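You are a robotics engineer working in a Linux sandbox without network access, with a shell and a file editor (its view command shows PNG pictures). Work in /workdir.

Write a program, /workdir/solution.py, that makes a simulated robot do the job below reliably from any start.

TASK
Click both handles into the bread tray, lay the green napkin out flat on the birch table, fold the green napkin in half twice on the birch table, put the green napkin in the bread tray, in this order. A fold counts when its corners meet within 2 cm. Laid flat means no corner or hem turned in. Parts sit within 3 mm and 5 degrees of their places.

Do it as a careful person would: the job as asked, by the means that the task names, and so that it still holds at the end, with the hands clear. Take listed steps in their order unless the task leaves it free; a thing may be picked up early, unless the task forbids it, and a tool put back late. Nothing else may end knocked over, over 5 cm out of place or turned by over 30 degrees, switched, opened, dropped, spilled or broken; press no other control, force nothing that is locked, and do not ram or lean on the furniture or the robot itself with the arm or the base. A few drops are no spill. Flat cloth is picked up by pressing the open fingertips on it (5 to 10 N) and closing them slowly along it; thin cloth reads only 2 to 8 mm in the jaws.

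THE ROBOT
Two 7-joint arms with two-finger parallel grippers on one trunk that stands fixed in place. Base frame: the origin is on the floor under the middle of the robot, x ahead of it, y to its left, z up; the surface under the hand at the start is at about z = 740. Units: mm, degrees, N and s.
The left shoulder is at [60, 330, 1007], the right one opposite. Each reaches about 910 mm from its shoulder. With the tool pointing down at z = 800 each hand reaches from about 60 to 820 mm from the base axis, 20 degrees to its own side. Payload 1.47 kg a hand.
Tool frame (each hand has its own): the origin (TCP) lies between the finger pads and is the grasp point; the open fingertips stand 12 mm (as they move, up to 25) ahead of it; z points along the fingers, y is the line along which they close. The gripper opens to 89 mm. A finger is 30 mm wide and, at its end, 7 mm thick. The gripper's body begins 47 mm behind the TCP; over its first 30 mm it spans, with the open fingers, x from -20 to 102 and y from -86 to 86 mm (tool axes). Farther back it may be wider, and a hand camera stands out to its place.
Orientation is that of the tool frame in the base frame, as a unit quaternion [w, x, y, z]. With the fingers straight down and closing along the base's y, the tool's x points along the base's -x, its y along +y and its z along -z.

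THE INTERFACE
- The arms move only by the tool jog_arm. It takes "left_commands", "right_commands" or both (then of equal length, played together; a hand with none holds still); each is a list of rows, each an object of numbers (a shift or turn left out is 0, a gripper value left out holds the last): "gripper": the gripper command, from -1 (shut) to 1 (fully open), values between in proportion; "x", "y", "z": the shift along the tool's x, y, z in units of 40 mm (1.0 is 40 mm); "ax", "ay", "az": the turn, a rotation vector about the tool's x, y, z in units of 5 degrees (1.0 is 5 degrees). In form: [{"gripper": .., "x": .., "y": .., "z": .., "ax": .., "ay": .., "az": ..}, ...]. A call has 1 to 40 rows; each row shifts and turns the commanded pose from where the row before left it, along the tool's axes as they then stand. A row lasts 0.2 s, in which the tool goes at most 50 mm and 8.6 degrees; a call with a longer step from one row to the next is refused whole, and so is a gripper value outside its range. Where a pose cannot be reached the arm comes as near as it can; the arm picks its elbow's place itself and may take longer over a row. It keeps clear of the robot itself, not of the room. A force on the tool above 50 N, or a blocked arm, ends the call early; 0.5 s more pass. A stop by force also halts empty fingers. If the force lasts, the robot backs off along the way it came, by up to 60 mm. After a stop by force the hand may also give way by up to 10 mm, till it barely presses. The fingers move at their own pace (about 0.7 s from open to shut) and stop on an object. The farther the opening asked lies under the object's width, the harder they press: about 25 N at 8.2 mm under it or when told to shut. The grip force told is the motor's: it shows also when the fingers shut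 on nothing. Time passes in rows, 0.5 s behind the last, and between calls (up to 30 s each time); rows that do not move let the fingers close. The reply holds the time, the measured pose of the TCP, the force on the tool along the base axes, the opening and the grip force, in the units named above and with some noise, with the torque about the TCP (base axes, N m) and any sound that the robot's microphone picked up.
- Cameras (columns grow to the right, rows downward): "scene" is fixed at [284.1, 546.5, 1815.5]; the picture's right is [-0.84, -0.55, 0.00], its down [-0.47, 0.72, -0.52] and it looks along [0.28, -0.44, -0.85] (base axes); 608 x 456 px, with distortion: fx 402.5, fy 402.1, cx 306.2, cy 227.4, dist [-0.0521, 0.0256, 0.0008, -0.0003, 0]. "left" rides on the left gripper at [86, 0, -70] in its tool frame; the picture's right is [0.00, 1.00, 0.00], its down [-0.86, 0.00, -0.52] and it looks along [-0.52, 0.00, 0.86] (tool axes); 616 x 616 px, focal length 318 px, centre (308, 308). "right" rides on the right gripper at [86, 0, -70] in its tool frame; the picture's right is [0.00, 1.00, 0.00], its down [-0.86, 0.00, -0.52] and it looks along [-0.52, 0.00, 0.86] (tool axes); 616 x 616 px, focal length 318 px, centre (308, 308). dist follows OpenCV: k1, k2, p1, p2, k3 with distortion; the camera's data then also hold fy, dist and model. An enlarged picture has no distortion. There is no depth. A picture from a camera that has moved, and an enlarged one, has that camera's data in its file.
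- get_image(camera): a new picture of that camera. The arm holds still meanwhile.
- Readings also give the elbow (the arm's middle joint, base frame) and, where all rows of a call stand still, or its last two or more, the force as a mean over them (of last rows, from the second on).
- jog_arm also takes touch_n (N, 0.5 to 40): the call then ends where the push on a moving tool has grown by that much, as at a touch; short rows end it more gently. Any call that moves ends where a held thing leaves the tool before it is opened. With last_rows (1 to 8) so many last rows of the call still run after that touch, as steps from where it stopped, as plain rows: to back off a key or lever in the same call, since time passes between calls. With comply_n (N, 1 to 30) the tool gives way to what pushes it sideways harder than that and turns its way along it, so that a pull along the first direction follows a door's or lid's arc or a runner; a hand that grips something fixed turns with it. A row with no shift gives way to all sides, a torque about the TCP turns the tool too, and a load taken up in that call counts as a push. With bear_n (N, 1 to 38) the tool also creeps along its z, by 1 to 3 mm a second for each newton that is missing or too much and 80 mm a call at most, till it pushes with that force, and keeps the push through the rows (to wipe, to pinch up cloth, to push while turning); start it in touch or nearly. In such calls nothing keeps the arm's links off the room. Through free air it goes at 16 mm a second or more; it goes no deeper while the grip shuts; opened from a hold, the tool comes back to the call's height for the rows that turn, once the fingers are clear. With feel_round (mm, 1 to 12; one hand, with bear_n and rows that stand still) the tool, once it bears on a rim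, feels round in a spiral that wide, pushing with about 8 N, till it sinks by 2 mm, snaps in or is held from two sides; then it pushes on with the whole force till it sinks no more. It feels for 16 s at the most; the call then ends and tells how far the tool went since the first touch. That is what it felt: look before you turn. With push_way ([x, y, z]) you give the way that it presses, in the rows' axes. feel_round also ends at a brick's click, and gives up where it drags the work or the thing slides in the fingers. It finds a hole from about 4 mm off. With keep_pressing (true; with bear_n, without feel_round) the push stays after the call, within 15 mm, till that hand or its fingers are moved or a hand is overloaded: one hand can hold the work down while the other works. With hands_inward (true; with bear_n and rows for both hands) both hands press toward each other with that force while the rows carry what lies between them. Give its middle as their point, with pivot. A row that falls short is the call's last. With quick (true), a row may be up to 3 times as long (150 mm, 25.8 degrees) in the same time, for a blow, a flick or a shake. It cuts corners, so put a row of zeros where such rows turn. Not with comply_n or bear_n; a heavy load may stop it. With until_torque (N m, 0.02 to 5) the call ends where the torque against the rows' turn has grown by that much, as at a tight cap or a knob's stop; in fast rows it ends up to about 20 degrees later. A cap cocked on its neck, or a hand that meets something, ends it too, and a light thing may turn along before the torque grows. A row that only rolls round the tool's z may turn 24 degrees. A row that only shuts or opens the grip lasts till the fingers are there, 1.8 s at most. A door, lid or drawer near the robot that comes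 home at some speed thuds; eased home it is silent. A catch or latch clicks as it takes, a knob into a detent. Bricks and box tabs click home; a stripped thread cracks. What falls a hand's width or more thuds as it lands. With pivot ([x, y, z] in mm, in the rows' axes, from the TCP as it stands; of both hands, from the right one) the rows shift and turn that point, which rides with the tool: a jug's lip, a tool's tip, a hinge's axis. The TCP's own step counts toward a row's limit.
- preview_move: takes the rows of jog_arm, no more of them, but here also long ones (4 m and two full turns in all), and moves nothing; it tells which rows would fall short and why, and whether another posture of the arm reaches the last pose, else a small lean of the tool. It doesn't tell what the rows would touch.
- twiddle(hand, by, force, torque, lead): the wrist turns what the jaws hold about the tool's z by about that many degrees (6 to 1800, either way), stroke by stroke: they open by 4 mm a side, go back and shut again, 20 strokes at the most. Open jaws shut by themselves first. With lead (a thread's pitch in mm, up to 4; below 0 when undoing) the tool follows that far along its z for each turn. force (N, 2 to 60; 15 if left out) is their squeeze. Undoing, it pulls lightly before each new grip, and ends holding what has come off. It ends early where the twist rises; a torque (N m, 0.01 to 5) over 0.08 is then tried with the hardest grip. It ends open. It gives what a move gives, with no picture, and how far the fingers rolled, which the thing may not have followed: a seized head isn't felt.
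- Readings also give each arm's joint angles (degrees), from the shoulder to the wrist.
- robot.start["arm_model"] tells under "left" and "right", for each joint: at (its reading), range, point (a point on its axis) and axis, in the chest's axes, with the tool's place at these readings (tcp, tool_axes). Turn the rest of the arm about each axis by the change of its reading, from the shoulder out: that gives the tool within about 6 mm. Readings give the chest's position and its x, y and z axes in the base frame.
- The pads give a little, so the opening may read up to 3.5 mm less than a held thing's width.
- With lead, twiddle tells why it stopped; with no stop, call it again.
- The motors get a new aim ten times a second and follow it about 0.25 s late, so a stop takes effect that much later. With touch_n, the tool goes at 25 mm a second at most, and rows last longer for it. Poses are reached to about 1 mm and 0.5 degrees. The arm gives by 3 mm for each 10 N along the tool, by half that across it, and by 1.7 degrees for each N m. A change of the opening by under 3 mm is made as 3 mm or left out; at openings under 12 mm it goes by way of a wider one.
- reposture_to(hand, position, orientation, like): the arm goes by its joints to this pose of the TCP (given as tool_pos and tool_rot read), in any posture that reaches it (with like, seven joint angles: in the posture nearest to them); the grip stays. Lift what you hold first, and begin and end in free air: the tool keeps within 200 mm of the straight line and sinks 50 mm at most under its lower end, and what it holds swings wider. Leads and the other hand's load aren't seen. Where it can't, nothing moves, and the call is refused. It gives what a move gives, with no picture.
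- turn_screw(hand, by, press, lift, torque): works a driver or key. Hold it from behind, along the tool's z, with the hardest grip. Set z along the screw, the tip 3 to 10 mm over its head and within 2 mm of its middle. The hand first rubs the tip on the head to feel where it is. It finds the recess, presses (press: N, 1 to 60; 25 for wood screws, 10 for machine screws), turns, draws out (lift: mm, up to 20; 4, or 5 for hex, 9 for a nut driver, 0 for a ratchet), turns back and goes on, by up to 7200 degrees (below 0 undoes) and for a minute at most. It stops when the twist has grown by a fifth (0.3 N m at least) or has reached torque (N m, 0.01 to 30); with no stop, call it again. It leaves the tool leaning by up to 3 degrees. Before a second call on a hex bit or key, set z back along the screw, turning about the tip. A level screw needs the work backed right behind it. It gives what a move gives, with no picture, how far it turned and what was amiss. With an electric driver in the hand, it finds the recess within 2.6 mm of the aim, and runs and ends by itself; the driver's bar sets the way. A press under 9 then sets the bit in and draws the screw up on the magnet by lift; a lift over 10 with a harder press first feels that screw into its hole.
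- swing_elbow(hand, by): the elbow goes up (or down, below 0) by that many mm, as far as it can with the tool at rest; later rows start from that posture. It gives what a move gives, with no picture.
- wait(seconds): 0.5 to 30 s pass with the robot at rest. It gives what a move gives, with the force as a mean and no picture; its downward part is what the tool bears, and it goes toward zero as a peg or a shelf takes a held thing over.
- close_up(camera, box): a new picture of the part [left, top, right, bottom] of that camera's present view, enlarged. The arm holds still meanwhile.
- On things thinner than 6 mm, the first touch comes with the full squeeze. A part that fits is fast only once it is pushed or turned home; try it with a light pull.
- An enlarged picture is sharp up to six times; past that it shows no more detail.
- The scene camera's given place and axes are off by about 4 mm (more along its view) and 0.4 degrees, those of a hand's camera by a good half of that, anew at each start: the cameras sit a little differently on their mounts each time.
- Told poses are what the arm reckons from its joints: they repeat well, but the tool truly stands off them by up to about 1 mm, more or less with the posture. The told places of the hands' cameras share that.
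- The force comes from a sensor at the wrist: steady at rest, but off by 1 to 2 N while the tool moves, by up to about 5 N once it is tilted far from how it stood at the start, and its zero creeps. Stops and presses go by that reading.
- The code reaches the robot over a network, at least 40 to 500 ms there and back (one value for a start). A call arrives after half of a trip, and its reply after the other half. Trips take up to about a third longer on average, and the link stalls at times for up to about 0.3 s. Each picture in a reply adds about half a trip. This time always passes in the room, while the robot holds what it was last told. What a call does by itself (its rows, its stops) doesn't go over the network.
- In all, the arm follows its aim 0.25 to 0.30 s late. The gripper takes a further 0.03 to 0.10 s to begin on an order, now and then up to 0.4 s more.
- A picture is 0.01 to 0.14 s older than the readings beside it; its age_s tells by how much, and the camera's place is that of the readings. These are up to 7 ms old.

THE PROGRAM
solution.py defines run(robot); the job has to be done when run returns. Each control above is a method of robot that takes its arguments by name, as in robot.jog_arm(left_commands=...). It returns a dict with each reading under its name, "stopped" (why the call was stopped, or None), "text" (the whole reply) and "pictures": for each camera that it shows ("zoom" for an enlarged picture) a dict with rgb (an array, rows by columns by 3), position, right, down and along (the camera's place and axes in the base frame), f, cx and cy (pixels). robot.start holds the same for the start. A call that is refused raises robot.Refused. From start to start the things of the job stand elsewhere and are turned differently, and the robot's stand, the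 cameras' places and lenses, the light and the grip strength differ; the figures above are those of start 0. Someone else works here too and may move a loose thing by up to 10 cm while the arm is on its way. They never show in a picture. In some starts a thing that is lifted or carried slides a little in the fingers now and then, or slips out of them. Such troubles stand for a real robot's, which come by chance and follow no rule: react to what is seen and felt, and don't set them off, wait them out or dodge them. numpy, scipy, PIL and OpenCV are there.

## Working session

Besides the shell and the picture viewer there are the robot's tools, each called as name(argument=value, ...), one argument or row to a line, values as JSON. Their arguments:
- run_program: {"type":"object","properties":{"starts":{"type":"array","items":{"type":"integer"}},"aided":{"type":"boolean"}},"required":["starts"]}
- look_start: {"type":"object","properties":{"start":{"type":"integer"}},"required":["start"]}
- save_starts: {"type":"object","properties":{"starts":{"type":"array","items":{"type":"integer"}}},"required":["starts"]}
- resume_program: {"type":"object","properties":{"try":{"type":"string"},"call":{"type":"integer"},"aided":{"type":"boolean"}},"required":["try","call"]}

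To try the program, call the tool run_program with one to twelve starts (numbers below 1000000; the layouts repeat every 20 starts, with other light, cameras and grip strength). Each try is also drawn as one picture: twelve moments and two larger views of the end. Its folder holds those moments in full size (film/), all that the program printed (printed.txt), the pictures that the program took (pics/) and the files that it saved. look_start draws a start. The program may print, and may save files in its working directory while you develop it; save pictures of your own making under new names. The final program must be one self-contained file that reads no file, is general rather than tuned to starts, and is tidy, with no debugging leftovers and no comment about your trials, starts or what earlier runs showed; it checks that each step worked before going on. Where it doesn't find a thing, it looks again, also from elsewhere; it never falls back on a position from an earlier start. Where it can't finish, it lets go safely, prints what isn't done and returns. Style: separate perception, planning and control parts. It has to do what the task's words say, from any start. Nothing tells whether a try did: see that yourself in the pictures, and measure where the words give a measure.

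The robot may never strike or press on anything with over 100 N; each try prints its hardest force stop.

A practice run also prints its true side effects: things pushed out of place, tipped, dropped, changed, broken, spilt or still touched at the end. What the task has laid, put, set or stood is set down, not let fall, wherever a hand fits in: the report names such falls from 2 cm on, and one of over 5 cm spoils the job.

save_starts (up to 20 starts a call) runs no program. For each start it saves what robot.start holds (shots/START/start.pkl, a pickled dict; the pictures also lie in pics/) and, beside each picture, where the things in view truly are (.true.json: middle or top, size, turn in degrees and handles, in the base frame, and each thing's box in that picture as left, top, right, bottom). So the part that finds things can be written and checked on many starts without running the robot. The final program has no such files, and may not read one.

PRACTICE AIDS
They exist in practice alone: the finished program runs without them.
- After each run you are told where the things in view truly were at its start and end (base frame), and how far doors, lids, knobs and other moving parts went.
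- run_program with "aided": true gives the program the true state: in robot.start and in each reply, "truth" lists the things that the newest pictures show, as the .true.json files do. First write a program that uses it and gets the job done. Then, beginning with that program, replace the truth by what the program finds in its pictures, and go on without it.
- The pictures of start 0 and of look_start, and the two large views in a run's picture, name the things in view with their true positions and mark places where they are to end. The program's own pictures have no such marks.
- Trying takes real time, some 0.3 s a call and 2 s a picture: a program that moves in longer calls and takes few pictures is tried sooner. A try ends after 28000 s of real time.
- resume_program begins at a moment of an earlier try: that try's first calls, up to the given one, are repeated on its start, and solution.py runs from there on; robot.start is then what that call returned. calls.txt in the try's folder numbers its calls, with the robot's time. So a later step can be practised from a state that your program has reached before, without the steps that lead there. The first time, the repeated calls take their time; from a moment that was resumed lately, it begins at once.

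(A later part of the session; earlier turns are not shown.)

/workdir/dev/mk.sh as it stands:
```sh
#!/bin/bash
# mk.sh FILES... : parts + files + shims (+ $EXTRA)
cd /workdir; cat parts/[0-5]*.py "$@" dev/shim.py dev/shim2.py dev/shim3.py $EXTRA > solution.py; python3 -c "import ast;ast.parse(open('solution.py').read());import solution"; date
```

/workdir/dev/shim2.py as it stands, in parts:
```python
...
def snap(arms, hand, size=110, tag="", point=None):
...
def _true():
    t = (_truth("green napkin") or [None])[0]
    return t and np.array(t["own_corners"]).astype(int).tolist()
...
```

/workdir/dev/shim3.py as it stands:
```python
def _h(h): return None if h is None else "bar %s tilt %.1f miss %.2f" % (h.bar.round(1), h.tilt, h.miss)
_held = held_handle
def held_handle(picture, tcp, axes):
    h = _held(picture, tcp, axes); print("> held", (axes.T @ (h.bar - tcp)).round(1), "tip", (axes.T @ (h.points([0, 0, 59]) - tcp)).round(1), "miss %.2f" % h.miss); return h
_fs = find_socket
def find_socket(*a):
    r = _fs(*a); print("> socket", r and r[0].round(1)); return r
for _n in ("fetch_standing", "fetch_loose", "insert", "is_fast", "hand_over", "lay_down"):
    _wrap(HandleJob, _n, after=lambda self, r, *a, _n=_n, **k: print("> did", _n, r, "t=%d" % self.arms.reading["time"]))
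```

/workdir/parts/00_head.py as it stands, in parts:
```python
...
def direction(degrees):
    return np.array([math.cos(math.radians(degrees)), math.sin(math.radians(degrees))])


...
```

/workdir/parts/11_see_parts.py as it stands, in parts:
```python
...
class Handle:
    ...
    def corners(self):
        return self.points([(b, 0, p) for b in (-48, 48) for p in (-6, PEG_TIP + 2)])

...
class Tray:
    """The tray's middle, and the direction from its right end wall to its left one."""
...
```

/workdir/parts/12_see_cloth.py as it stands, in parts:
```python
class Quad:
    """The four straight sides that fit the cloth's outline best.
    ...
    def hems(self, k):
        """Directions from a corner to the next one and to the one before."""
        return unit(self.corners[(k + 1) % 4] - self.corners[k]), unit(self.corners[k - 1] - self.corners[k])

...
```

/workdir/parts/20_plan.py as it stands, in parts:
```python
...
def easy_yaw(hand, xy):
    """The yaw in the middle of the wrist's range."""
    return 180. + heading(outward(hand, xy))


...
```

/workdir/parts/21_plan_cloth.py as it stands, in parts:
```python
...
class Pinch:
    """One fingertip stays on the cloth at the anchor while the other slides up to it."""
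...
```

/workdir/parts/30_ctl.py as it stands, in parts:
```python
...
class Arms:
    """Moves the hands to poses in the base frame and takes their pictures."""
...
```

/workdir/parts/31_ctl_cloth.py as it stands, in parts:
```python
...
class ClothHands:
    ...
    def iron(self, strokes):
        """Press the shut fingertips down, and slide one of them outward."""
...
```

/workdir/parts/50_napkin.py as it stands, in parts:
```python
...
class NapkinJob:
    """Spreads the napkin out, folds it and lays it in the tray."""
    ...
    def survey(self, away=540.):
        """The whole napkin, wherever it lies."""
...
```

View /workdir/tmp/m.png

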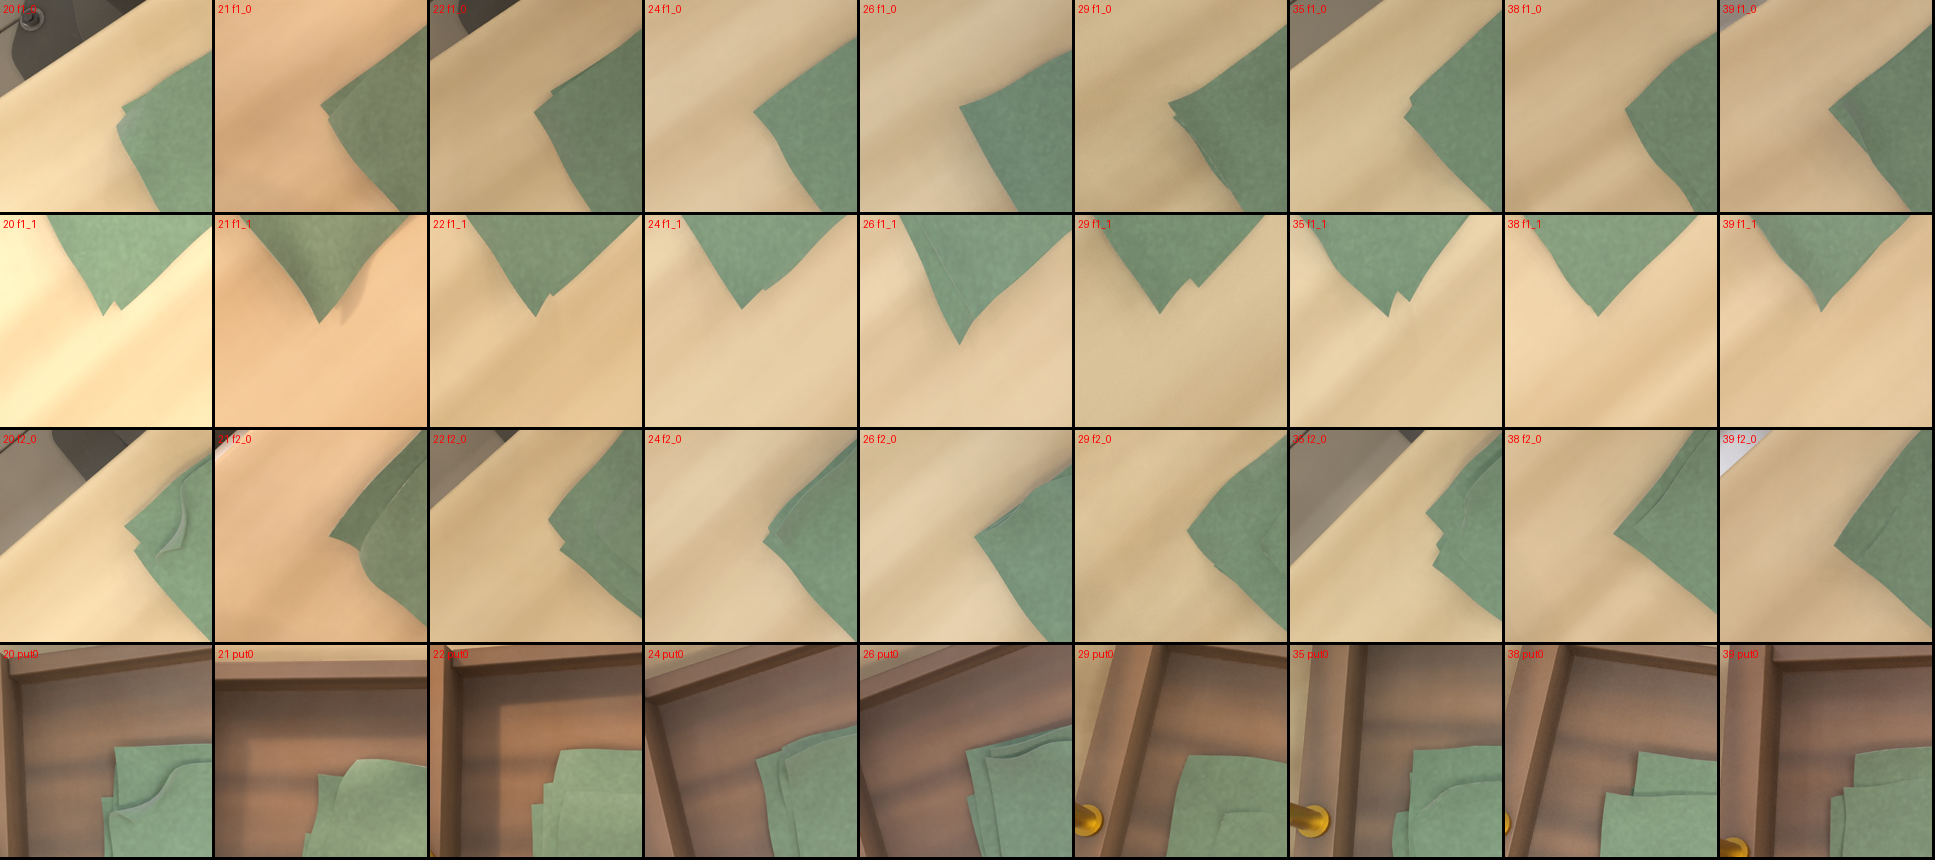

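```bash
cd /workdir; for s in 20 21 22 24 25 26 29 35 38 39; do echo -n "$s: "; awk '/^    #/{c=$1} /^! /{printf "%s %s %s @%s | ", $2,$3,$4,c}' runs/070_start$s/log.txt; echo; done; cat dev/shim.py; cat dev/e43.py
```

```text
20: flat t=494  @#253 | fold1 True t=540 @#277 | fold2 True t=599 @#307 | put True t=653 @#334 | 
21: flat t=324  @#151 | fold1 True t=373 @#176 | fold2 True t=423 @#205 | put True t=495 @#236 | 
22: flat t=213  @#102 | fold1 True t=263 @#127 | fold2 True t=323 @#157 | put True t=378 @#184 | 
24: flat t=224  @#102 | fold1 True t=287 @#128 | fold2 True t=336 @#156 | put True t=412 @#185 | 
25: flat t=508  @#231 | fold1 True t=561 @#255 | fold2 False t=607 @#283 | 
26: flat t=217  @#110 | fold1 True t=258 @#134 | fold2 True t=344 @#180 | put True t=403 @#209 | 
29: flat t=215  @#105 | fold1 True t=262 @#129 | fold2 True t=312 @#157 | put True t=370 @#184 | 
35: flat t=348  @#153 | fold1 True t=400 @#178 | fold2 True t=455 @#207 | put True t=518 @#235 | 
38: flat t=217  @#106 | fold1 True t=263 @#130 | fold2 True t=320 @#160 | put True t=388 @#190 | 
39: flat t=363  @#161 | fold1 True t=418 @#186 | fold2 True t=507 @#232 | put True t=569 @#260 | 


# ---- development shim
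import sys, time, pickle, traceback
class _Dbg:
    n = 0
    truth = None
    arms = None
def _truth(name):
    return [t for t in (_Dbg.truth or []) if t["name"] == name]
_call = Arms.call
def _logged(self, name, **a):
    _Dbg.arms = self
    _Dbg.calls = getattr(_Dbg, "calls", 0) + 1
    r = _call(self, name, **a)
    if r.get("truth") is not None: _Dbg.truth = r["truth"]
    if name not in ("get_image", "close_up", "preview_move"):
        extra = [l for l in r["text"].split("\n") if not l.startswith(("left_", "right_", "chest", "time", "left joints", "right joints"))]
        hs = [h for h in HANDS if h + "_commands" in a or a.get("hand") == h] or HANDS
        print("    #%d t=%.1f %s %s" % (_Dbg.calls, r["time"], name, {k: v for k, v in a.items() if "commands" not in k} or ""),
              *["| %s %s F%s M%s g%.1f/%.0f" % (h[0], np.round(self.pose(h), 1).tolist(), np.round(self.force(h), 1).tolist(), r[h + "_moment"], self.gap(h), r[h + "_gripper_force"]) for h in hs], *extra, "T", str(globals().get("_true", str)()).replace(" ", ""))
    return r
Arms.call = _logged
def draw_cloth(c, name, truth=None, marks=()):
    S = .8; half = 250
    g = np.arange(-half, half, S); m = c.middle
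    X, Y = np.meshgrid(m[0] - g, m[1] - g, indexing="ij")
    uv = c.picture.pixels(np.dstack([X, Y, np.full_like(X, c.level)])).astype(np.float32)
    im = cv2.remap((255 * (c.picture.rgb / 255.) ** .7).astype(np.uint8), uv[..., 0], uv[..., 1], cv2.INTER_CUBIC)
    px = lambda q: (int((m[1] - q[1] + half) / S), int((m[0] - q[0] + half) / S))
    for k in c.corners:
        cv2.circle(im, px(k.tip), 3, (0, 0, 255), -1)
        cv2.putText(im, "%.2f" % k.clean, px(k.tip - 22 * k.inward + [-4, 20]), 0, .55, (0, 0, 200), 2)
    if truth:
        for k, q in enumerate(truth["own_corners"]):
            u = px(c.picture.on_level(c.picture.pixels(q), c.level))
            cv2.circle(im, u, 9, (255, 0, 0), 2)
        cv2.putText(im, "open %.2f" % truth["lies_open"], (5, im.shape[0] - 10), 0, .7, (255, 0, 0), 2)
    cv2.putText(im, "%.2f (%d,%d)" % (c.area / NAPKIN ** 2, *m), (250, im.shape[0] - 10), 0, .7, (0, 0, 255), 2)
    for q in marks: cv2.drawMarker(im, px(q), (255, 255, 0), 0, 14, 2)
    cv2.imwrite(name, im[..., ::-1])
_pinit = Picture.__init__
def _pkeep(self, data):
    _pinit(self, data); self.data = data
Picture.__init__ = _pkeep
def note_cloth(c, tag=""):
    _Dbg.n += 1
    t = (_truth("green napkin") or [None])[0]
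    name = "c%02d" % _Dbg.n
    pickle.dump((c.picture.data, t, c.level), open(name + ".pkl", "wb"))
    draw_cloth(c, name + ".png", t)
    print(name, tag, "area %.2f" % (c.area / NAPKIN ** 2), "true", t and np.array(t["own_corners"]).astype(int).tolist(), t and t["lies_open"])
_run = run
def run(robot):
    out = sys.stdout
    sys.stdout = open("log.txt", "w", buffering=1)
    _Dbg.truth = robot.start.get("truth")
    t0 = time.time()
    try:
        _run(robot)
    except Exception:
        print(traceback.format_exc()); print(traceback.format_exc().strip().split("\n")[-1][-60:], file=out)
    finally:
        sys.stdout.close(); sys.stdout = out
        print("real %d s;" % (time.time() - t0), *[l for l in open("log.txt").read().split("\n") if l.startswith("!")])
def scene(arms, point, size=400, tag=""):
    if not hasattr(_Dbg, "scene"):
        _Dbg.scene = Picture(arms.call("get_image", camera="scene")["pictures"]["scene"])
    P = _Dbg.scene; u = P.pixels(point); s = int(P.focal * size / distance(P.position, point))
    l, t = int(np.clip(u[0] - s / 2, 0, 608 - s)), int(np.clip(u[1] - s / 2, 0, 456 - s))
    im = arms.call("close_up", camera="scene", box=[l, t, l + s, t + s])["pictures"]["zoom"]["rgb"]
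    _snaps[0] += 1
    cv2.imwrite("s%02d_sc_%s.png" % (_snaps[0], tag), (255 * (np.asarray(im) / 255.) ** .7).astype(np.uint8)[::-1, ::-1, ::-1])
    print("> scene", tag, _true())
def side(arms, point, size=330, tag=""):
    """the left camera, from wherever it is"""
    R = arms.axes("left"); pos = arms.place("left") + R @ CAMERA_IN_TOOL
    snap(arms, "left", size, tag, point); print("> side", tag, _true())


def run(robot):
    global SNAPS
    SNAPS = False
    arms = Arms(robot); tray = Tray(np.array([409., -388.]), direction(85))
    job = NapkinJob(arms, tray); H = job.hands
    job.last_seen = np.array([540., 0.])
    _wrap(NapkinJob, "lift", after=lambda self, r, q: [snap(self.arms, h, 260, "hang", self.arms.fingertips(h) - [0, 0, 50]) for h in HANDS])
    job.put_away(Quad(job.survey(340.)))
```

```bash
cd /workdir; sed -n 127,131p runs/070_start29/calls.txt | cut -c1-100; cat > dev/e44.py <<'E'


def run(robot):
    arms = Arms(robot); tray = Tray(np.array([409., -388.]), direction(85))
    job = NapkinJob(arms, tray); H = job.hands
    job.last_seen = np.array([460., 0.])
    quad = Quad(job.survey(480.))
    def say(tag): print("! " + tag, _true())
    say("start")
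    for lead, width in ((4, 85), (80, 88)):
        strokes = {}
        for hand, k in (("right", 3), ("left", 2)):
            hem, side = quad.hems(k)[::-1] if k == 3 else quad.hems(k)
            strokes[hand] = Pinch(quad.corners[k] + 18 * hem + lead * side, side, width, easy_yaw(hand, quad.corners[k]))
        H.iron(strokes)
        say("ironed")
    quad = Quad(job.survey(480.))
    for k in (2, 3): snap(arms, "left", 120, "spine", np.r_[quad.corners[k], 745])
E
bash dev/mk.sh dev/e44.py
```

```text
127 255.4 s jog_arm
128 257.3 s jog_arm
129 262.3 s jog_arm
130 262.4 s get_image
131 262.6 s close_up
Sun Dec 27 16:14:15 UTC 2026
```

resume_program(
  try="070_start29",
  call=129,
  aided=true,
)

```text
start 29: the program ran to its end; ended at 294 s after 22 calls; force stops 0; side effects: none; picture: runs/071_start29/film.png
truly, at the start (base frame, mm): bread tray middle [356.0, -317.0, 756.0], turned -96.0 degrees; brass handle middle [582.0, -409.0, 779.0], turned -175.0 degrees; brass handle middle [571.0, -289.0, 779.0], turned -175.0 degrees; green napkin middle [470.0, 330.0, 760.0], its own corners [[381.0, 290.0, 741.0], [422.0, 406.0, 741.0], [448.0, 357.0, 774.0], [529.0, 254.0, 741.0]], 23% lying open; birch table top [596.0, -280.0, 740.0], turned -90.0 degrees; bread tray top [356.0, -317.0, 748.0], turned -96.0 degrees; handle block middle [576.0, -349.0, 753.0], turned -85.0 degrees
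truly, at the end (base frame, mm): bread tray middle [356.0, -317.0, 756.0], turned -96.0 degrees; brass handle middle [342.0, -444.0, 785.0], turned -96.0 degrees; brass handle middle [370.0, -189.0, 785.0], turned -96.0 degrees; green napkin middle [475.0, -71.0, 744.0], its own corners [[657.0, -127.0, 749.0], [658.0, -97.0, 746.0], [330.0, -176.0, 741.0], [331.0, -177.0, 757.0]], 47% lying open; birch table top [596.0, -280.0, 740.0], turned -90.0 degrees; bread tray top [356.0, -317.0, 748.0], turned -96.0 degrees; handle block middle [578.0, -349.0, 753.0], turned -85.0 degrees
real 131 s; ! start [[637, -83, 749], [643, -65, 743], [290, -90, 741], [288, -86, 752]] ! ironed [[646, -114, 748], [649, -90, 743], [324, -158, 741], [320, -154, 751]] ! ironed [[657, -127, 749], [658, -97, 746], [330, -176, 741], [331, -177, 757]]
```

```bash
cd /workdir; for s in 20 21 22 24 25 26 29 35 38 39; do echo "== $s"; awk '/^q /{q=$0} /^! (fold|put)/{sub(/.*sides/,"",q); print $2,$3,$5,$6,$7, "|", q}' runs/070_start$s/log.txt | sed 's/  */ /g; s/\. / /g;s/\.\]/]/g'; done; grep '^q' runs/071_start29/log.txt; python3 dev/sn.py runs/071_start29 4 400 'c0*' 's0*' 2>&1 | tail -1; cat dev/sn.py
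```

```text
== 20
fold1 True [[6,6,-7]] [[6,-6,0]] | [352 175 345 174] gaps [5 2 3 3] waves [3 3 2 1] cr [17 21 15 16] bulge 18
fold2 True 32 [[2,-7,0],[-7,-2,5],[19,12,17]] | [179 172 175 178] gaps [ 6 0 2 -0] waves [3 1 0 2] cr [79 17 19 20] bulge 20
put True 35 [[-13,7,0],[-18,9,9],[15,16,18]] | [188 172 175 183] gaps [7 6 9 2] waves [1 3 6 2] cr [117 19 32 21] bulge 21
== 21
fold1 True [[-7,1,0]] [[-3,4,-2]] | [356 179 355 174] gaps [0 0 3 1] waves [1 1 1 1] cr [20 24 15 15] bulge 18
fold2 True 24 [[21,4,-10],[15,5,-10],[13,2,-9]] | [193 179 184 182] gaps [3 1 2 5] waves [3 1 1 1] cr [121 18 19 73] bulge 20
put True 36 [[23,0,-5],[23,-4,-5],[-7,15,-5]] | [195 178 180 182] gaps [12 9 16 1] waves [3 9 1 2] cr [28 21 24 30] bulge 23
== 22
fold1 True [[2,8,-9]] [[3,-10,-1]] | [359 176 357 176] gaps [ 2 3 -3 1] waves [2 1 1 1] cr [17 18 14 15] bulge 18
fold2 True 22 [[6,-11,0],[-7,-7,0],[10,6,5]] | [189 183 178 181] gaps [7 6 2 2] waves [1 1 1 1] cr [68 30 22 72] bulge 22
put True 24 [[-7,6,0],[-20,14,0],[-2,16,5]] | [191 175 179 185] gaps [13 7 15 3] waves [1 5 1 1] cr [50 28 24 61] bulge 25
== 24
fold1 True [[-6,-9,14]] [[-1,-1,3]] | [363 180 358 178] gaps [1 2 2 3] waves [1 2 1 0] cr [16 16 15 14] bulge 18
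fold2 True 21 [[4,8,18],[-5,3,1],[-2,-2,1]] | [182 181 180 181] gaps [4 2 2 0] waves [3 1 1 1] cr [30 26 20 19] bulge 21
put True 24 [[4,7,19],[-5,4,1],[-4,-8,2]] | [183 174 174 188] gaps [ 6 5 10 1] waves [1 2 5 1] cr [68 20 27 17] bulge 22
== 25
fold1 True [[-4,-31,1]] [[11,6,13]] | [354 190 346 171] gaps [10 4 1 -2] waves [1 2 3 0] cr [22 18 16 17] bulge 20
fold2 False [] [[-9,8,14],[13,-9,-8]] | [180 189 173 200] gaps [13 3 7 7] waves [5 2 3 2] cr [ 28 40 22 118] bulge 87
== 26
fold1 True [[5,-12,-5]] [[7,0,-9]] | [351 170 352 175] gaps [-4 -4 4 3] waves [4 3 3 1] cr [18 53 15 17] bulge 18
fold2 True 14 [[4,10,9],[4,5,9],[10,2,-1]] | [180 178 180 180] gaps [ 1 -1 2 1] waves [2 1 1 1] cr [59 19 21 69] bulge 23
put True 25 [[4,12,8],[6,8,6],[18,-5,-3]] | [188 172 176 185] gaps [4 8 6 3] waves [1 4 1 1] cr [136 20 24 30] bulge 24
== 29
fold1 True [[-2,4,11]] [[6,18,-6]] | [353 177 349 173] gaps [-2 4 0 5] waves [4 1 4 2] cr [19 19 18 16] bulge 19
fold2 True 39 [[31,20,12],[23,-1,0],[21,-1,1]] | [186 174 173 180] gaps [ 3 6 7 -0] waves [2 4 2 3] cr [53 94 27 45] bulge 29
put True 37 [[26,20,10],[37,-2,0],[26,4,2]] | [198 178 184 185] gaps [ 7 12 11 1] waves [1 3 4 1] cr [45 55 29 25] bulge 24
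== 35
fold1 True [[8,-5,6]] [[5,10,-8]] | [350 174 352 176] gaps [4 1 5 3] waves [1 4 3 0] cr [17 19 16 15] bulge 18
fold2 True 27 [[15,15,5],[14,-6,0],[20,-11,7]] | [183 177 172 183] gaps [15 2 3 -0] waves [2 1 1 2] cr [93 33 20 86] bulge 21
put True 26 [[22,10,4],[25,-8,-1],[10,-2,1]] | [189 173 177 188] gaps [11 8 13 2] waves [2 5 2 2] cr [101 33 25 71] bulge 24
== 38
fold1 True [[4,1,2]] [[-1,-3,-2]] | [360 175 353 175] gaps [6 1 5 2] waves [2 2 3 3] cr [32 17 16 16] bulge 19
fold2 True 13 [[-3,-1,-1],[-3,5,9],[-7,-2,11]] | [185 181 176 174] gaps [0 2 2 5] waves [1 1 2 1] cr [ 99 18 22 101] bulge 23
put True 21 [[10,-3,0],[14,-11,8],[-2,2,13]] | [189 176 175 184] gaps [13 9 4 7] waves [1 2 1 1] cr [ 78 23 26 165] bulge 27
== 39
fold1 True [[-7,-9,-14]] [[1,5,-7]] | [357 179 356 177] gaps [1 3 2 4] waves [2 1 2 1] cr [22 21 16 17] bulge 20
fold2 True 16 [[11,0,-12],[6,-2,-14],[12,2,-1]] | [191 180 179 176] gaps [4 1 1 0] waves [2 1 1 2] cr [52 19 22 29] bulge 22
put True 21 [[14,-13,-6],[6,4,-15],[12,-7,-3]] | [186 173 177 184] gaps [14 3 6 0] waves [2 2 2 1] cr [53 26 24 25] bulge 25
q  t=263 [[290, -85], [643, -77], [630, 99], [282, 89]] sides [353. 176. 349. 175.] gaps [-1.  4. -0.  5.] waves [4. 2. 5. 2.] cr [22. 21. 20. 20.] bulge 22
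q  t=291 [[339, -191], [659, -103], [622, 63], [281, -33]] sides [331. 171. 354. 169.] gaps [10.  5.  7. 14.] waves [15.  5.  9.  3.] cr [26. 23. 18. 20.] bulge 26
q  t=293 [[339, -192], [658, -103], [622, 62], [281, -31]] sides [332. 169. 353. 172.] gaps [12.  5.  7. 17.] waves [15.  5. 11. 11.] cr [24. 22. 18. 20.] bulge 27
ValueError: max() iterable argument is empty
# sn.py RUNDIR cols size [patterns]
import sys,glob; sys.path.insert(0,'/workdir/dev'); from mont import mont
d='/workdir/runs/'+sys.argv[1]; fs=[]
for p in sys.argv[4:] or ['c0[2-9]','s[0-9]*']: fs+=sorted(glob.glob(f'{d}/{p}.png'))
mont(fs,'/workdir/tmp/m.png',int(sys.argv[2]),int(sys.argv[3]))
```

View /workdir/tmp/m.png

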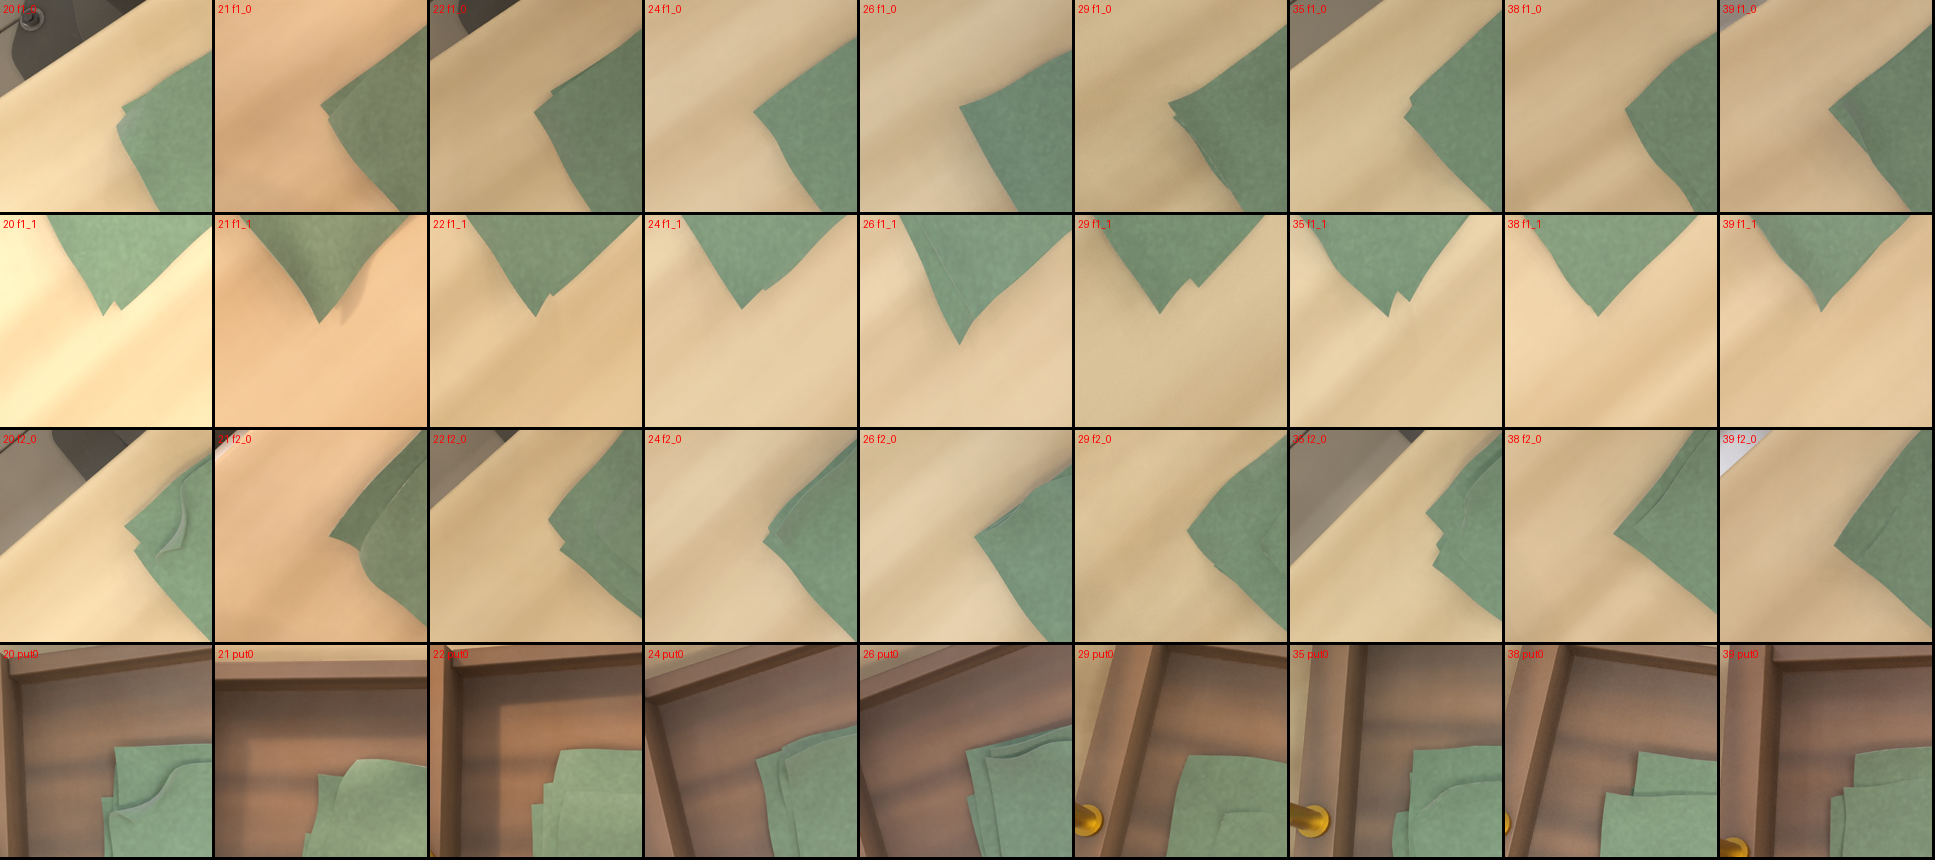

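```bash
cd /workdir; python3 dev/sn.py 071_start29 4 400 'c0*' 's0*' 2>&1 | tail -1; grep '^    #' runs/071_start29/log.txt | cut -c1-250 | sed -n 2,12p
```

```text
    #4 t=266.8 jog_arm  | l [615.6, 54.0, 813.6, 184.0, 0.1, 0.1] F[0.3, -0.3, 0.1] M[0.03, 0.06, 0.02] g84.8/0 | r [303.0, 42.7, 812.2, 182.6, 0.4, -0.3] F[0.3, 0.2, 0.4] M[-0.03, 0.04, 0.02] g84.8/0 T [[637,-83,749],[643,-65,743],[290,-90,741],[288
    #5 t=269.1 jog_arm  | l [612.9, 91.9, 770.6, 183.9, -0.0, 0.2] F[0.1, -0.1, 0.0] M[-0.01, 0.03, 0.02] g3.2/0 | r [301.2, 83.8, 771.2, 182.4, -0.0, 0.2] F[0.3, 0.3, 0.5] M[-0.05, 0.04, 0.02] g3.6/0 T [[639,-79,749],[644,-60,742],[291,-91,741],[288
    #6 t=271.2 jog_arm {'bear_n': 5} | l [614.1, 91.9, 766.1, 183.8, 0.2, 0.0] F[-0.8, -0.1, 3.7] M[0.01, -0.02, 0.02] g3.2/0 | r [301.3, 84.5, 766.3, 182.3, -0.0, 0.3] F[0.0, -0.6, 3.4] M[-0.02, 0.05, 0.02] g3.6/0 T [[640,-78,749],[644,-58,742],[292
    #7 t=272.6 jog_arm  | l [614.7, 90.1, 766.2, 184.0, 0.3, 0.0] F[-0.1, 0.7, 4.7] M[0.05, -0.03, 0.02] g8.0/0 | r [301.2, 82.8, 766.8, 182.3, 0.1, 0.6] F[0.3, 1.0, 4.1] M[-0.07, 0.02, 0.01] g8.4/0 T [[640,-79,748],[645,-59,743],[293,-91,741],[290,-
    #8 t=277.1 jog_arm {'bear_n': 6} | l [616.0, 51.5, 754.0, 184.0, 0.0, -0.1] F[-0.3, 0.3, 2.8] M[-0.12, 0.0, 0.0] g85.6/1 | r [302.8, 43.5, 754.6, 182.4, -0.2, 0.2] F[0.1, 0.3, 3.0] M[-0.2, 0.02, 0.0] g85.2/2 T [[646,-113,748],[649,-90,742],[324,-
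    #9 t=278.3 jog_arm  | l [615.8, 51.7, 842.3, 184.0, -0.0, 0.1] F[0.1, -0.3, 0.1] M[0.04, 0.02, 0.02] g84.8/0 | r [301.9, 43.3, 843.0, 182.4, -0.1, 0.5] F[0.5, 0.1, 0.1] M[-0.02, 0.08, 0.01] g84.4/0 T [[646,-114,748],[649,-90,743],[324,-158,741],[
    #10 t=280.6 jog_arm  | l [618.2, 16.3, 770.8, 183.9, -0.1, 0.2] F[-0.2, -0.3, -0.1] M[0.05, -0.04, 0.01] g2.8/0 | r [303.8, 7.3, 771.4, 182.5, 0.0, -0.2] F[0.3, 0.1, 0.3] M[-0.03, 0.03, 0.02] g3.2/0 T [[646,-114,748],[649,-90,743],[324,-158,741],
    #11 t=282.6 jog_arm {'bear_n': 5} | l [619.6, 15.4, 766.2, 183.8, 0.1, 0.0] F[-0.8, 0.2, 3.5] M[0.04, 0.02, 0.02] g2.8/0 | r [304.3, 8.0, 766.4, 182.4, 0.0, -0.2] F[-0.1, -0.6, 3.6] M[-0.06, 0.02, 0.0] g3.2/0 T [[646,-114,748],[649,-91,743],[324,
    #12 t=284.1 jog_arm  | l [620.1, 12.5, 766.6, 183.9, 0.1, -0.2] F[-0.1, 0.2, 5.3] M[-0.01, 0.02, 0.02] g9.2/0 | r [304.6, 5.3, 766.9, 182.4, 0.0, 0.0] F[0.1, 0.9, 4.0] M[-0.08, 0.03, 0.01] g7.6/0 T [[646,-115,748],[649,-92,743],[324,-158,741],[32
    #13 t=288.1 jog_arm {'bear_n': 6} | l [620.8, -26.5, 754.4, 183.8, 0.0, 0.0] F[0.3, 0.1, 2.4] M[0.08, 0.04, 0.02] g88.4/0 | r [306.0, -35.6, 754.8, 182.6, 0.0, -0.2] F[0.4, 0.3, 0.7] M[0.01, 0.05, 0.01] g88.4/0 T [[655,-128,748],[655,-98,744],[33
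    #14 t=289.4 jog_arm  | l [621.0, -25.8, 843.8, 183.8, 0.0, -0.1] F[0.2, -0.1, 0.4] M[0.0, 0.04, 0.02] g88.0/0 | r [305.4, -35.2, 844.9, 182.6, 0.1, -0.1] F[0.0, 0.0, 0.0] M[-0.01, 0.01, 0.0] g88.4/0 T [[657,-127,749],[658,-97,746],[330,-176,741],
```

View /workdir/tmp/m.png

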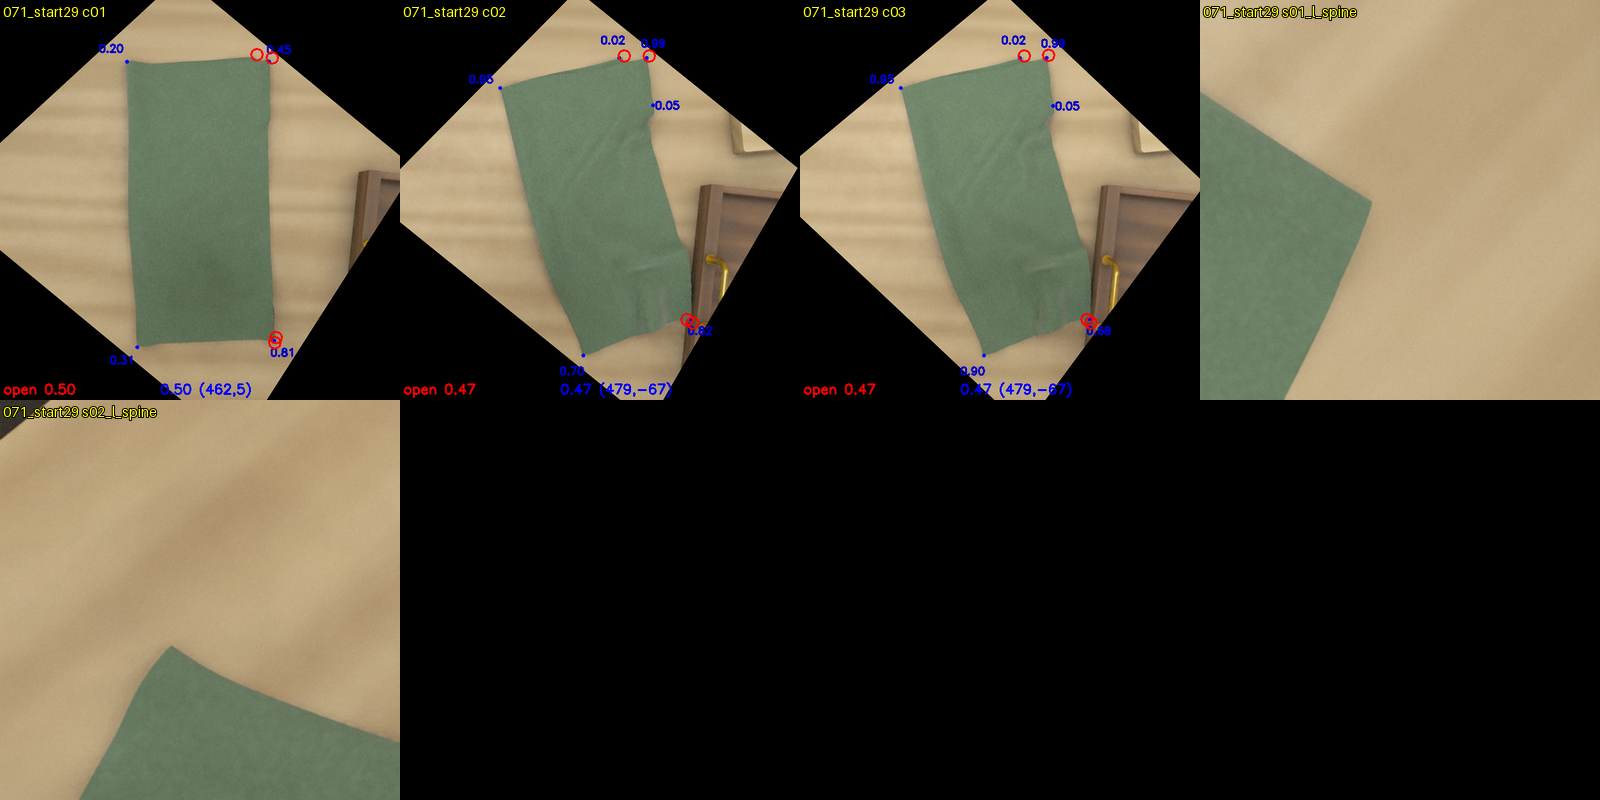

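```bash
cd /workdir; python3 dev/layers.py 067 | grep -v seen
```

```text
== 8
 flat  [[631, -69, 742], [631, 282, 748], [282, 281, 741], [284, -66, 757]]
 carry [[632, -67, 742], [632, -5, 792], [282, -8, 793], [286, -62, 757]] tipz 792 793 gaps ['2.0', '2.0']
 f1    [[636, -75, 741], [637, -60, 759], [290, -86, 756], [286, -84, 755]]
 carry [[635, -75, 741], [637, -62, 759], [575, -76, 817], [574, -74, 811]] tipz 792 794 gaps ['8.8', '2.0']
 f2    [[639, -75, 741], [644, -76, 742], [655, -77, 741], [647, -77, 744]]
== 10
 flat  [[643, -58, 754], [638, 288, 744], [290, 282, 741], [296, -71, 741]]
 carry [[643, -58, 754], [648, 4, 790], [298, -2, 793], [295, -68, 741]] tipz 791 793 gaps ['1.9', '1.9']
 f1    [[651, -64, 745], [647, -61, 759], [299, -60, 762], [295, -73, 741]]
 carry [[647, -68, 746], [643, -61, 760], [585, -57, 809], [575, -62, 790]] tipz 792 794 gaps ['4.3', '2.4']
 f2    [[650, -68, 741], [648, -74, 741], [663, -67, 741], [651, -69, 745]]
== 11
 flat  [[639, -70, 745], [639, 285, 748], [290, 285, 746], [292, -71, 741]]
 carry [[641, -71, 745], [643, -3, 800], [292, -3, 793], [293, -63, 741]] tipz 792 793 gaps ['2.5', '2.2']
 f1    [[643, -93, 744], [641, -109, 744], [289, -73, 749], [290, -61, 741]]
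 carry [[639, -95, 744], [636, -111, 744], [576, -103, 796], [578, -89, 794]] tipz 793 794 gaps ['8.6', '2.9']
 f2    [[658, -90, 741], [656, -109, 741], [668, -116, 742], [650, -99, 755]]
== 12
 flat  [[638, -65, 747], [622, 287, 741], [270, 274, 741], [292, -78, 741]]
 carry [[640, -63, 747], [639, 1, 791], [292, -9, 792], [292, -76, 741]] tipz 792 793 gaps ['2.1', '2.1']
 f1    [[644, -66, 741], [639, -69, 751], [287, -83, 747], [290, -77, 741]]
 f2    [[575, -48, 743], [565, -53, 752], [217, -22, 746], [225, -17, 741]]
== 13
 flat  [[630, -59, 741], [636, 292, 741], [282, 304, 745], [280, -52, 741]]
 carry [[629, -56, 741], [632, 7, 793], [281, 20, 796], [279, -45, 741]] tipz 793 793 gaps ['1.9', '1.9']
 f1    [[635, -64, 741], [632, -65, 753], [276, -56, 742], [281, -55, 741]]
 carry [[631, -62, 741], [627, -64, 752], [572, -51, 799], [569, -56, 782]] tipz 792 794 gaps ['4.1', '2.4']
 f2    [[634, -62, 741], [631, -65, 741], [650, -61, 748], [642, -60, 743]]
== 14
 flat  [[636, -69, 741], [639, 280, 741], [287, 280, 746], [289, -75, 753]]
 carry [[634, -66, 741], [633, -2, 792], [289, -7, 798], [287, -70, 752]] tipz 791 794 gaps ['2.0', '2.0']
 f1    [[635, -68, 741], [634, -68, 752], [282, -74, 749], [284, -76, 748]]
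 carry [[635, -68, 741], [634, -68, 752], [571, -60, 814], [571, -61, 806]] tipz 792 792 gaps ['9.9', '2.0']
 f2    [[634, -71, 741], [633, -74, 748], [661, -61, 741], [646, -66, 743]]
== 16
 flat  [[629, -75, 742], [633, 280, 741], [278, 282, 743], [280, -70, 741]]
 carry [[632, -71, 743], [619, -8, 793], [281, 0, 793], [281, -67, 741]] tipz 793 794 gaps ['2.1', '2.1']
 f1    [[635, -73, 742], [630, -69, 758], [282, -76, 750], [281, -72, 741]]
 carry [[631, -75, 743], [627, -71, 758], [573, -79, 797], [572, -67, 791]] tipz 793 793 gaps ['3.6', '4.4']
 f2    [[632, -76, 741], [634, -77, 742], [653, -83, 748], [649, -79, 757]]
== 17
 flat  [[623, -73, 745], [628, 280, 749], [278, 288, 747], [277, -70, 741]]
 carry [[625, -72, 745], [611, -5, 818], [290, -4, 805], [278, -65, 741]] tipz 793 794 gaps ['2.0', '2.0']
 f1    [[627, -75, 744], [629, -79, 744], [285, -91, 741], [272, -68, 741]]
 carry [[624, -76, 744], [627, -80, 744], [569, -79, 795], [568, -54, 792]] tipz 793 794 gaps ['2.3', '2.0']
 f2    [[624, -80, 743], [626, -84, 744], [638, -76, 751], [643, -50, 756]]
```

```bash
cd /workdir; for s in 20 21 22 24 26 29 35 38 39; do echo "== $s $(grep '^> socket' runs/070_start$s/log.txt | cut -c9- | tr -d '\n')"; awk '/^> end right/{p=1} p&&/^    #/{print} /^> laid/{p=0}' runs/070_start$s/log.txt | sed 's/F\[[^]]*\]//g; s/M\[[^]]*\]//g; s/jog_arm//; s/\.[0-9]//g; s/, /,/g; s/  */ /g' | tail -4 | cut -c1-210; done
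```

```text
== 20  [ 405.3 -519.4  770.6] [ 405.4 -519.2  770.9] [ 405.5 -519.1  770.7] [ 405.4 -519.1  770.7] [ 405.6 -519.4  770.8] [ 414.1 -262.8  770.8]
 #328 t=633 | l [366,114,1005,89,-0,-34] g2/23 | r [362,-42,1003,269,0,33] g3/25 T [[364,-30,830],[360,-46,840],[344,-42,830],[330,-30,861]]
 #329 t=636 {'touch_n': 2} | l [365,120,1005,89,-0,-33] g2/24 | r [364,-49,1004,269,0,33] g3/25 stopped in row 9 (left hand): the force on the tool changed by as much as was asked; the commanded pose now lies o
 #330 t=640 | l [278,-293,1006,84,-3,-34] g2/23 | r [263,-460,1004,264,3,33] g3/25 T [[268,-447,832],[265,-462,841],[249,-458,831],[237,-446,862]]
 #331 t=645 | l [486,-315,796,84,-3,-33] g2/23 | r [467,-481,795,263,3,34] g3/25 T [[342,-479,749],[329,-472,749],[324,-470,758],[357,-463,767]]
== 21  [ 369.6 -453.9  774.7] [ 362.8 -197.5  774. ]
 #230 t=475 | l [341,88,1005,96,3,-33] g2/28 | r [358,-72,1004,276,-3,33] g2/28 T [[335,-72,839],[357,-63,855],[356,-66,841],[339,-60,830]]
 #231 t=478 {'touch_n': 2} | l [339,96,1004,96,3,-33] g2/28 | r [359,-79,1004,276,-3,33] g2/28 stopped in row 10 (left hand): the force on the tool changed by as much as was asked; the commanded pose now lies o
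 #232 t=481 | l [236,-224,1006,84,-3,-33] g2/28 | r [217,-397,1005,263,3,33] g2/28 T [[201,-389,840],[223,-388,851],[221,-392,842],[207,-377,830]]
 #233 t=487 | l [443,-246,796,84,-3,-34] g2/28 | r [426,-419,796,264,3,33] g2/28 T [[284,-399,754],[307,-399,749],[307,-403,749],[277,-384,749]]
== 22  [ 400.7 -516.1  773.5] [ 422.2 -259.8  773.7]
 #178 t=359 | l [349,106,1005,100,6,-33] g1/17 | r [380,-56,1002,280,-6,33] g3/21 T [[368,-53,828],[364,-54,834],[363,-56,827],[359,-54,850]]
 #179 t=361 {'touch_n': 2} | l [348,111,1005,100,6,-33] g1/17 | r [381,-62,1003,280,-6,33] g3/21 stopped in row 8 (right hand): the force on the tool changed by as much as was asked; the commanded pose now lies
 #180 t=365 | l [281,-287,1005,84,-3,-33] g1/17 | r [264,-459,1006,264,3,33] g3/20 T [[253,-453,828],[247,-458,838],[247,-456,830],[244,-451,853]]
 #181 t=371 | l [488,-309,795,84,-3,-33] g1/17 | r [471,-481,796,264,4,33] g3/20 T [[339,-475,749],[331,-469,749],[318,-461,749],[337,-459,754]]
== 24  [ 384.3 -578.2  772.6] [ 384.4 -578.1  772.8] [ 386.7 -321.6  772.4]
 #179 t=390 | l [366,100,1005,90,0,-34] g1/20 | r [368,-64,1004,270,-0,33] g3/20 T [[389,-70,831],[355,-63,839],[377,-59,825],[384,-68,829]]
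 #180 t=393 {'touch_n': 2} | l [368,110,1005,90,0,-34] g1/20 | r [368,-73,1005,270,-0,33] g3/20 stopped in row 11 (left hand): the force on the tool changed by as much as was asked; the commanded pose now lies 
 #181 t=398 | l [253,-345,1005,83,-3,-33] g1/20 | r [234,-524,1002,263,3,33] g3/19 T [[241,-528,827],[219,-506,834],[237,-509,822],[239,-528,824]]
 #182 t=404 | l [463,-366,796,84,-3,-33] g1/20 | r [444,-547,796,263,3,33] g3/20 T [[308,-529,749],[314,-522,769],[303,-525,750],[304,-537,751]]
== 26  [ 373.8 -566.9  771.6] [ 359.2 -310.1  771.5]
 #203 t=383 | l [376,118,1005,84,-3,-33] g2/19 | r [361,-41,1005,264,3,33] g2/28 T [[380,-50,835],[341,-36,842],[341,-39,845],[397,-49,848]]
 #204 t=386 {'touch_n': 2} | l [376,127,1005,84,-3,-33] g2/20 | r [360,-50,1004,264,3,33] g2/28 stopped in row 11 (left hand): the force on the tool changed by as much as was asked; the commanded pose now lies 
 #205 t=391 | l [237,-336,1006,84,-3,-33] g2/19 | r [221,-511,1005,264,3,33] g2/28 T [[214,-513,834],[197,-497,842],[201,-503,844],[233,-519,848]]
 #206 t=396 | l [443,-358,796,84,-3,-33] g2/19 | r [426,-532,796,263,3,33] g2/27 T [[284,-521,753],[289,-509,760],[291,-513,758],[302,-526,749]]
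== 29  [ 345.4 -444.4  773.2] [ 373.3 -189.2  772.8]
 #178 t=347 | l [359,82,1005,93,2,-33] g2/19 | r [367,-75,1002,273,-2,34] g3/25 T [[354,-92,819],[342,-71,849],[369,-91,842],[353,-87,843]]
 #179 t=349 {'touch_n': 2} | l [358,88,1005,93,2,-33] g2/18 | r [368,-81,1003,273,-2,34] g3/24 stopped in row 8 (right hand): the force on the tool changed by as much as was asked; the commanded pose now lies o
 #180 t=353 | l [228,-219,1005,83,-3,-33] g2/18 | r [211,-384,1004,264,3,33] g3/25 T [[200,-397,822],[189,-373,849],[216,-401,845],[201,-393,845]]
 #181 t=358 | l [436,-239,795,84,-3,-33] g2/18 | r [418,-407,796,263,3,33] g3/24 T [[270,-411,749],[296,-391,759],[306,-413,749],[296,-408,750]]
== 35  [ 412.9 -494.5  773.9] [ 433.4 -239.2  773.8]
 #229 t=498 | l [353,66,1005,92,1,-34] g2/23 | r [360,-95,1002,272,-2,33] g3/19 T [[343,-106,844],[338,-94,868],[359,-104,844],[340,-106,853]]
 #230 t=501 {'touch_n': 2} | l [352,73,1004,92,1,-33] g2/24 | r [361,-102,1003,272,-1,33] g3/19 stopped in row 9 (right hand): the force on the tool changed by as much as was asked; the commanded pose now lies 
 #231 t=506 | l [293,-266,1006,84,-3,-33] g2/23 | r [274,-439,1004,263,3,34] g3/19 T [[261,-445,844],[259,-432,867],[270,-441,844],[259,-445,852]]
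 #232 t=511 | l [500,-288,797,83,-3,-34] g2/24 | r [482,-461,797,264,3,33] g3/20 T [[345,-459,750],[367,-449,754],[370,-467,749],[354,-461,751]]
== 38  [ 347.  -451.1  766.2] [ 379.9 -196.4  766. ]
 #184 t=368 | l [358,76,1004,103,7,-33] g3/16 | r [396,-80,1004,283,-7,32] g3/14 stops so far: 1,the hardest at 50 N T [[385,-66,834],[400,-58,834],[370,-85,850],[371,-69,834]]
 #185 t=371 {'touch_n': 2} | l [356,89,1006,103,7,-33] g3/16 | r [398,-93,1006,283,-8,32] g3/15 stops so far: 1,the hardest at 50 N T [[390,-77,833],[399,-72,836],[381,-90,850],[378,-78,833]]
 #186 t=375 | l [235,-214,1003,83,-4,-33] g3/16 | r [213,-398,1002,262,4,34] g3/14 stops so far: 1,the hardest at 50 N T [[209,-378,830],[225,-378,832],[197,-389,846],[195,-376,830]]
 #187 t=380 | l [432,-238,811,82,-4,-33] g3/16 | r [413,-422,805,262,4,33] g3/14 left hand out of reach,approached as far as the arm can: row 22 (row 22: joint 1 at its end (1 is at the shoulder); short by 7 mm
== 39  [ 397.9 -515.8  770.5] [ 429.1 -260.9  770.5]
 #254 t=550 | l [375,68,1005,99,5,-33] g2/17 | r [397,-93,1001,278,-5,33] g2/17 T [[369,-88,831],[381,-90,844],[407,-95,832],[370,-93,847]]
 #255 t=552 {'touch_n': 2} | l [374,74,1005,98,5,-33] g2/17 | r [400,-98,1003,278,-5,33] g2/17 stopped in row 9 (right hand): the force on the tool changed by as much as was asked; the commanded pose now lies o
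 #256 t=556 | l [284,-287,1004,83,-4,-33] g2/17 | r [265,-458,1004,263,3,33] g2/17 T [[240,-449,835],[255,-452,847],[273,-464,835],[238,-457,852]]
 #257 t=562 | l [492,-309,796,83,-3,-33] g2/17 | r [471,-481,797,263,3,33] g2/17 T [[329,-464,764],[345,-477,758],[337,-460,749],[342,-471,760]]
```

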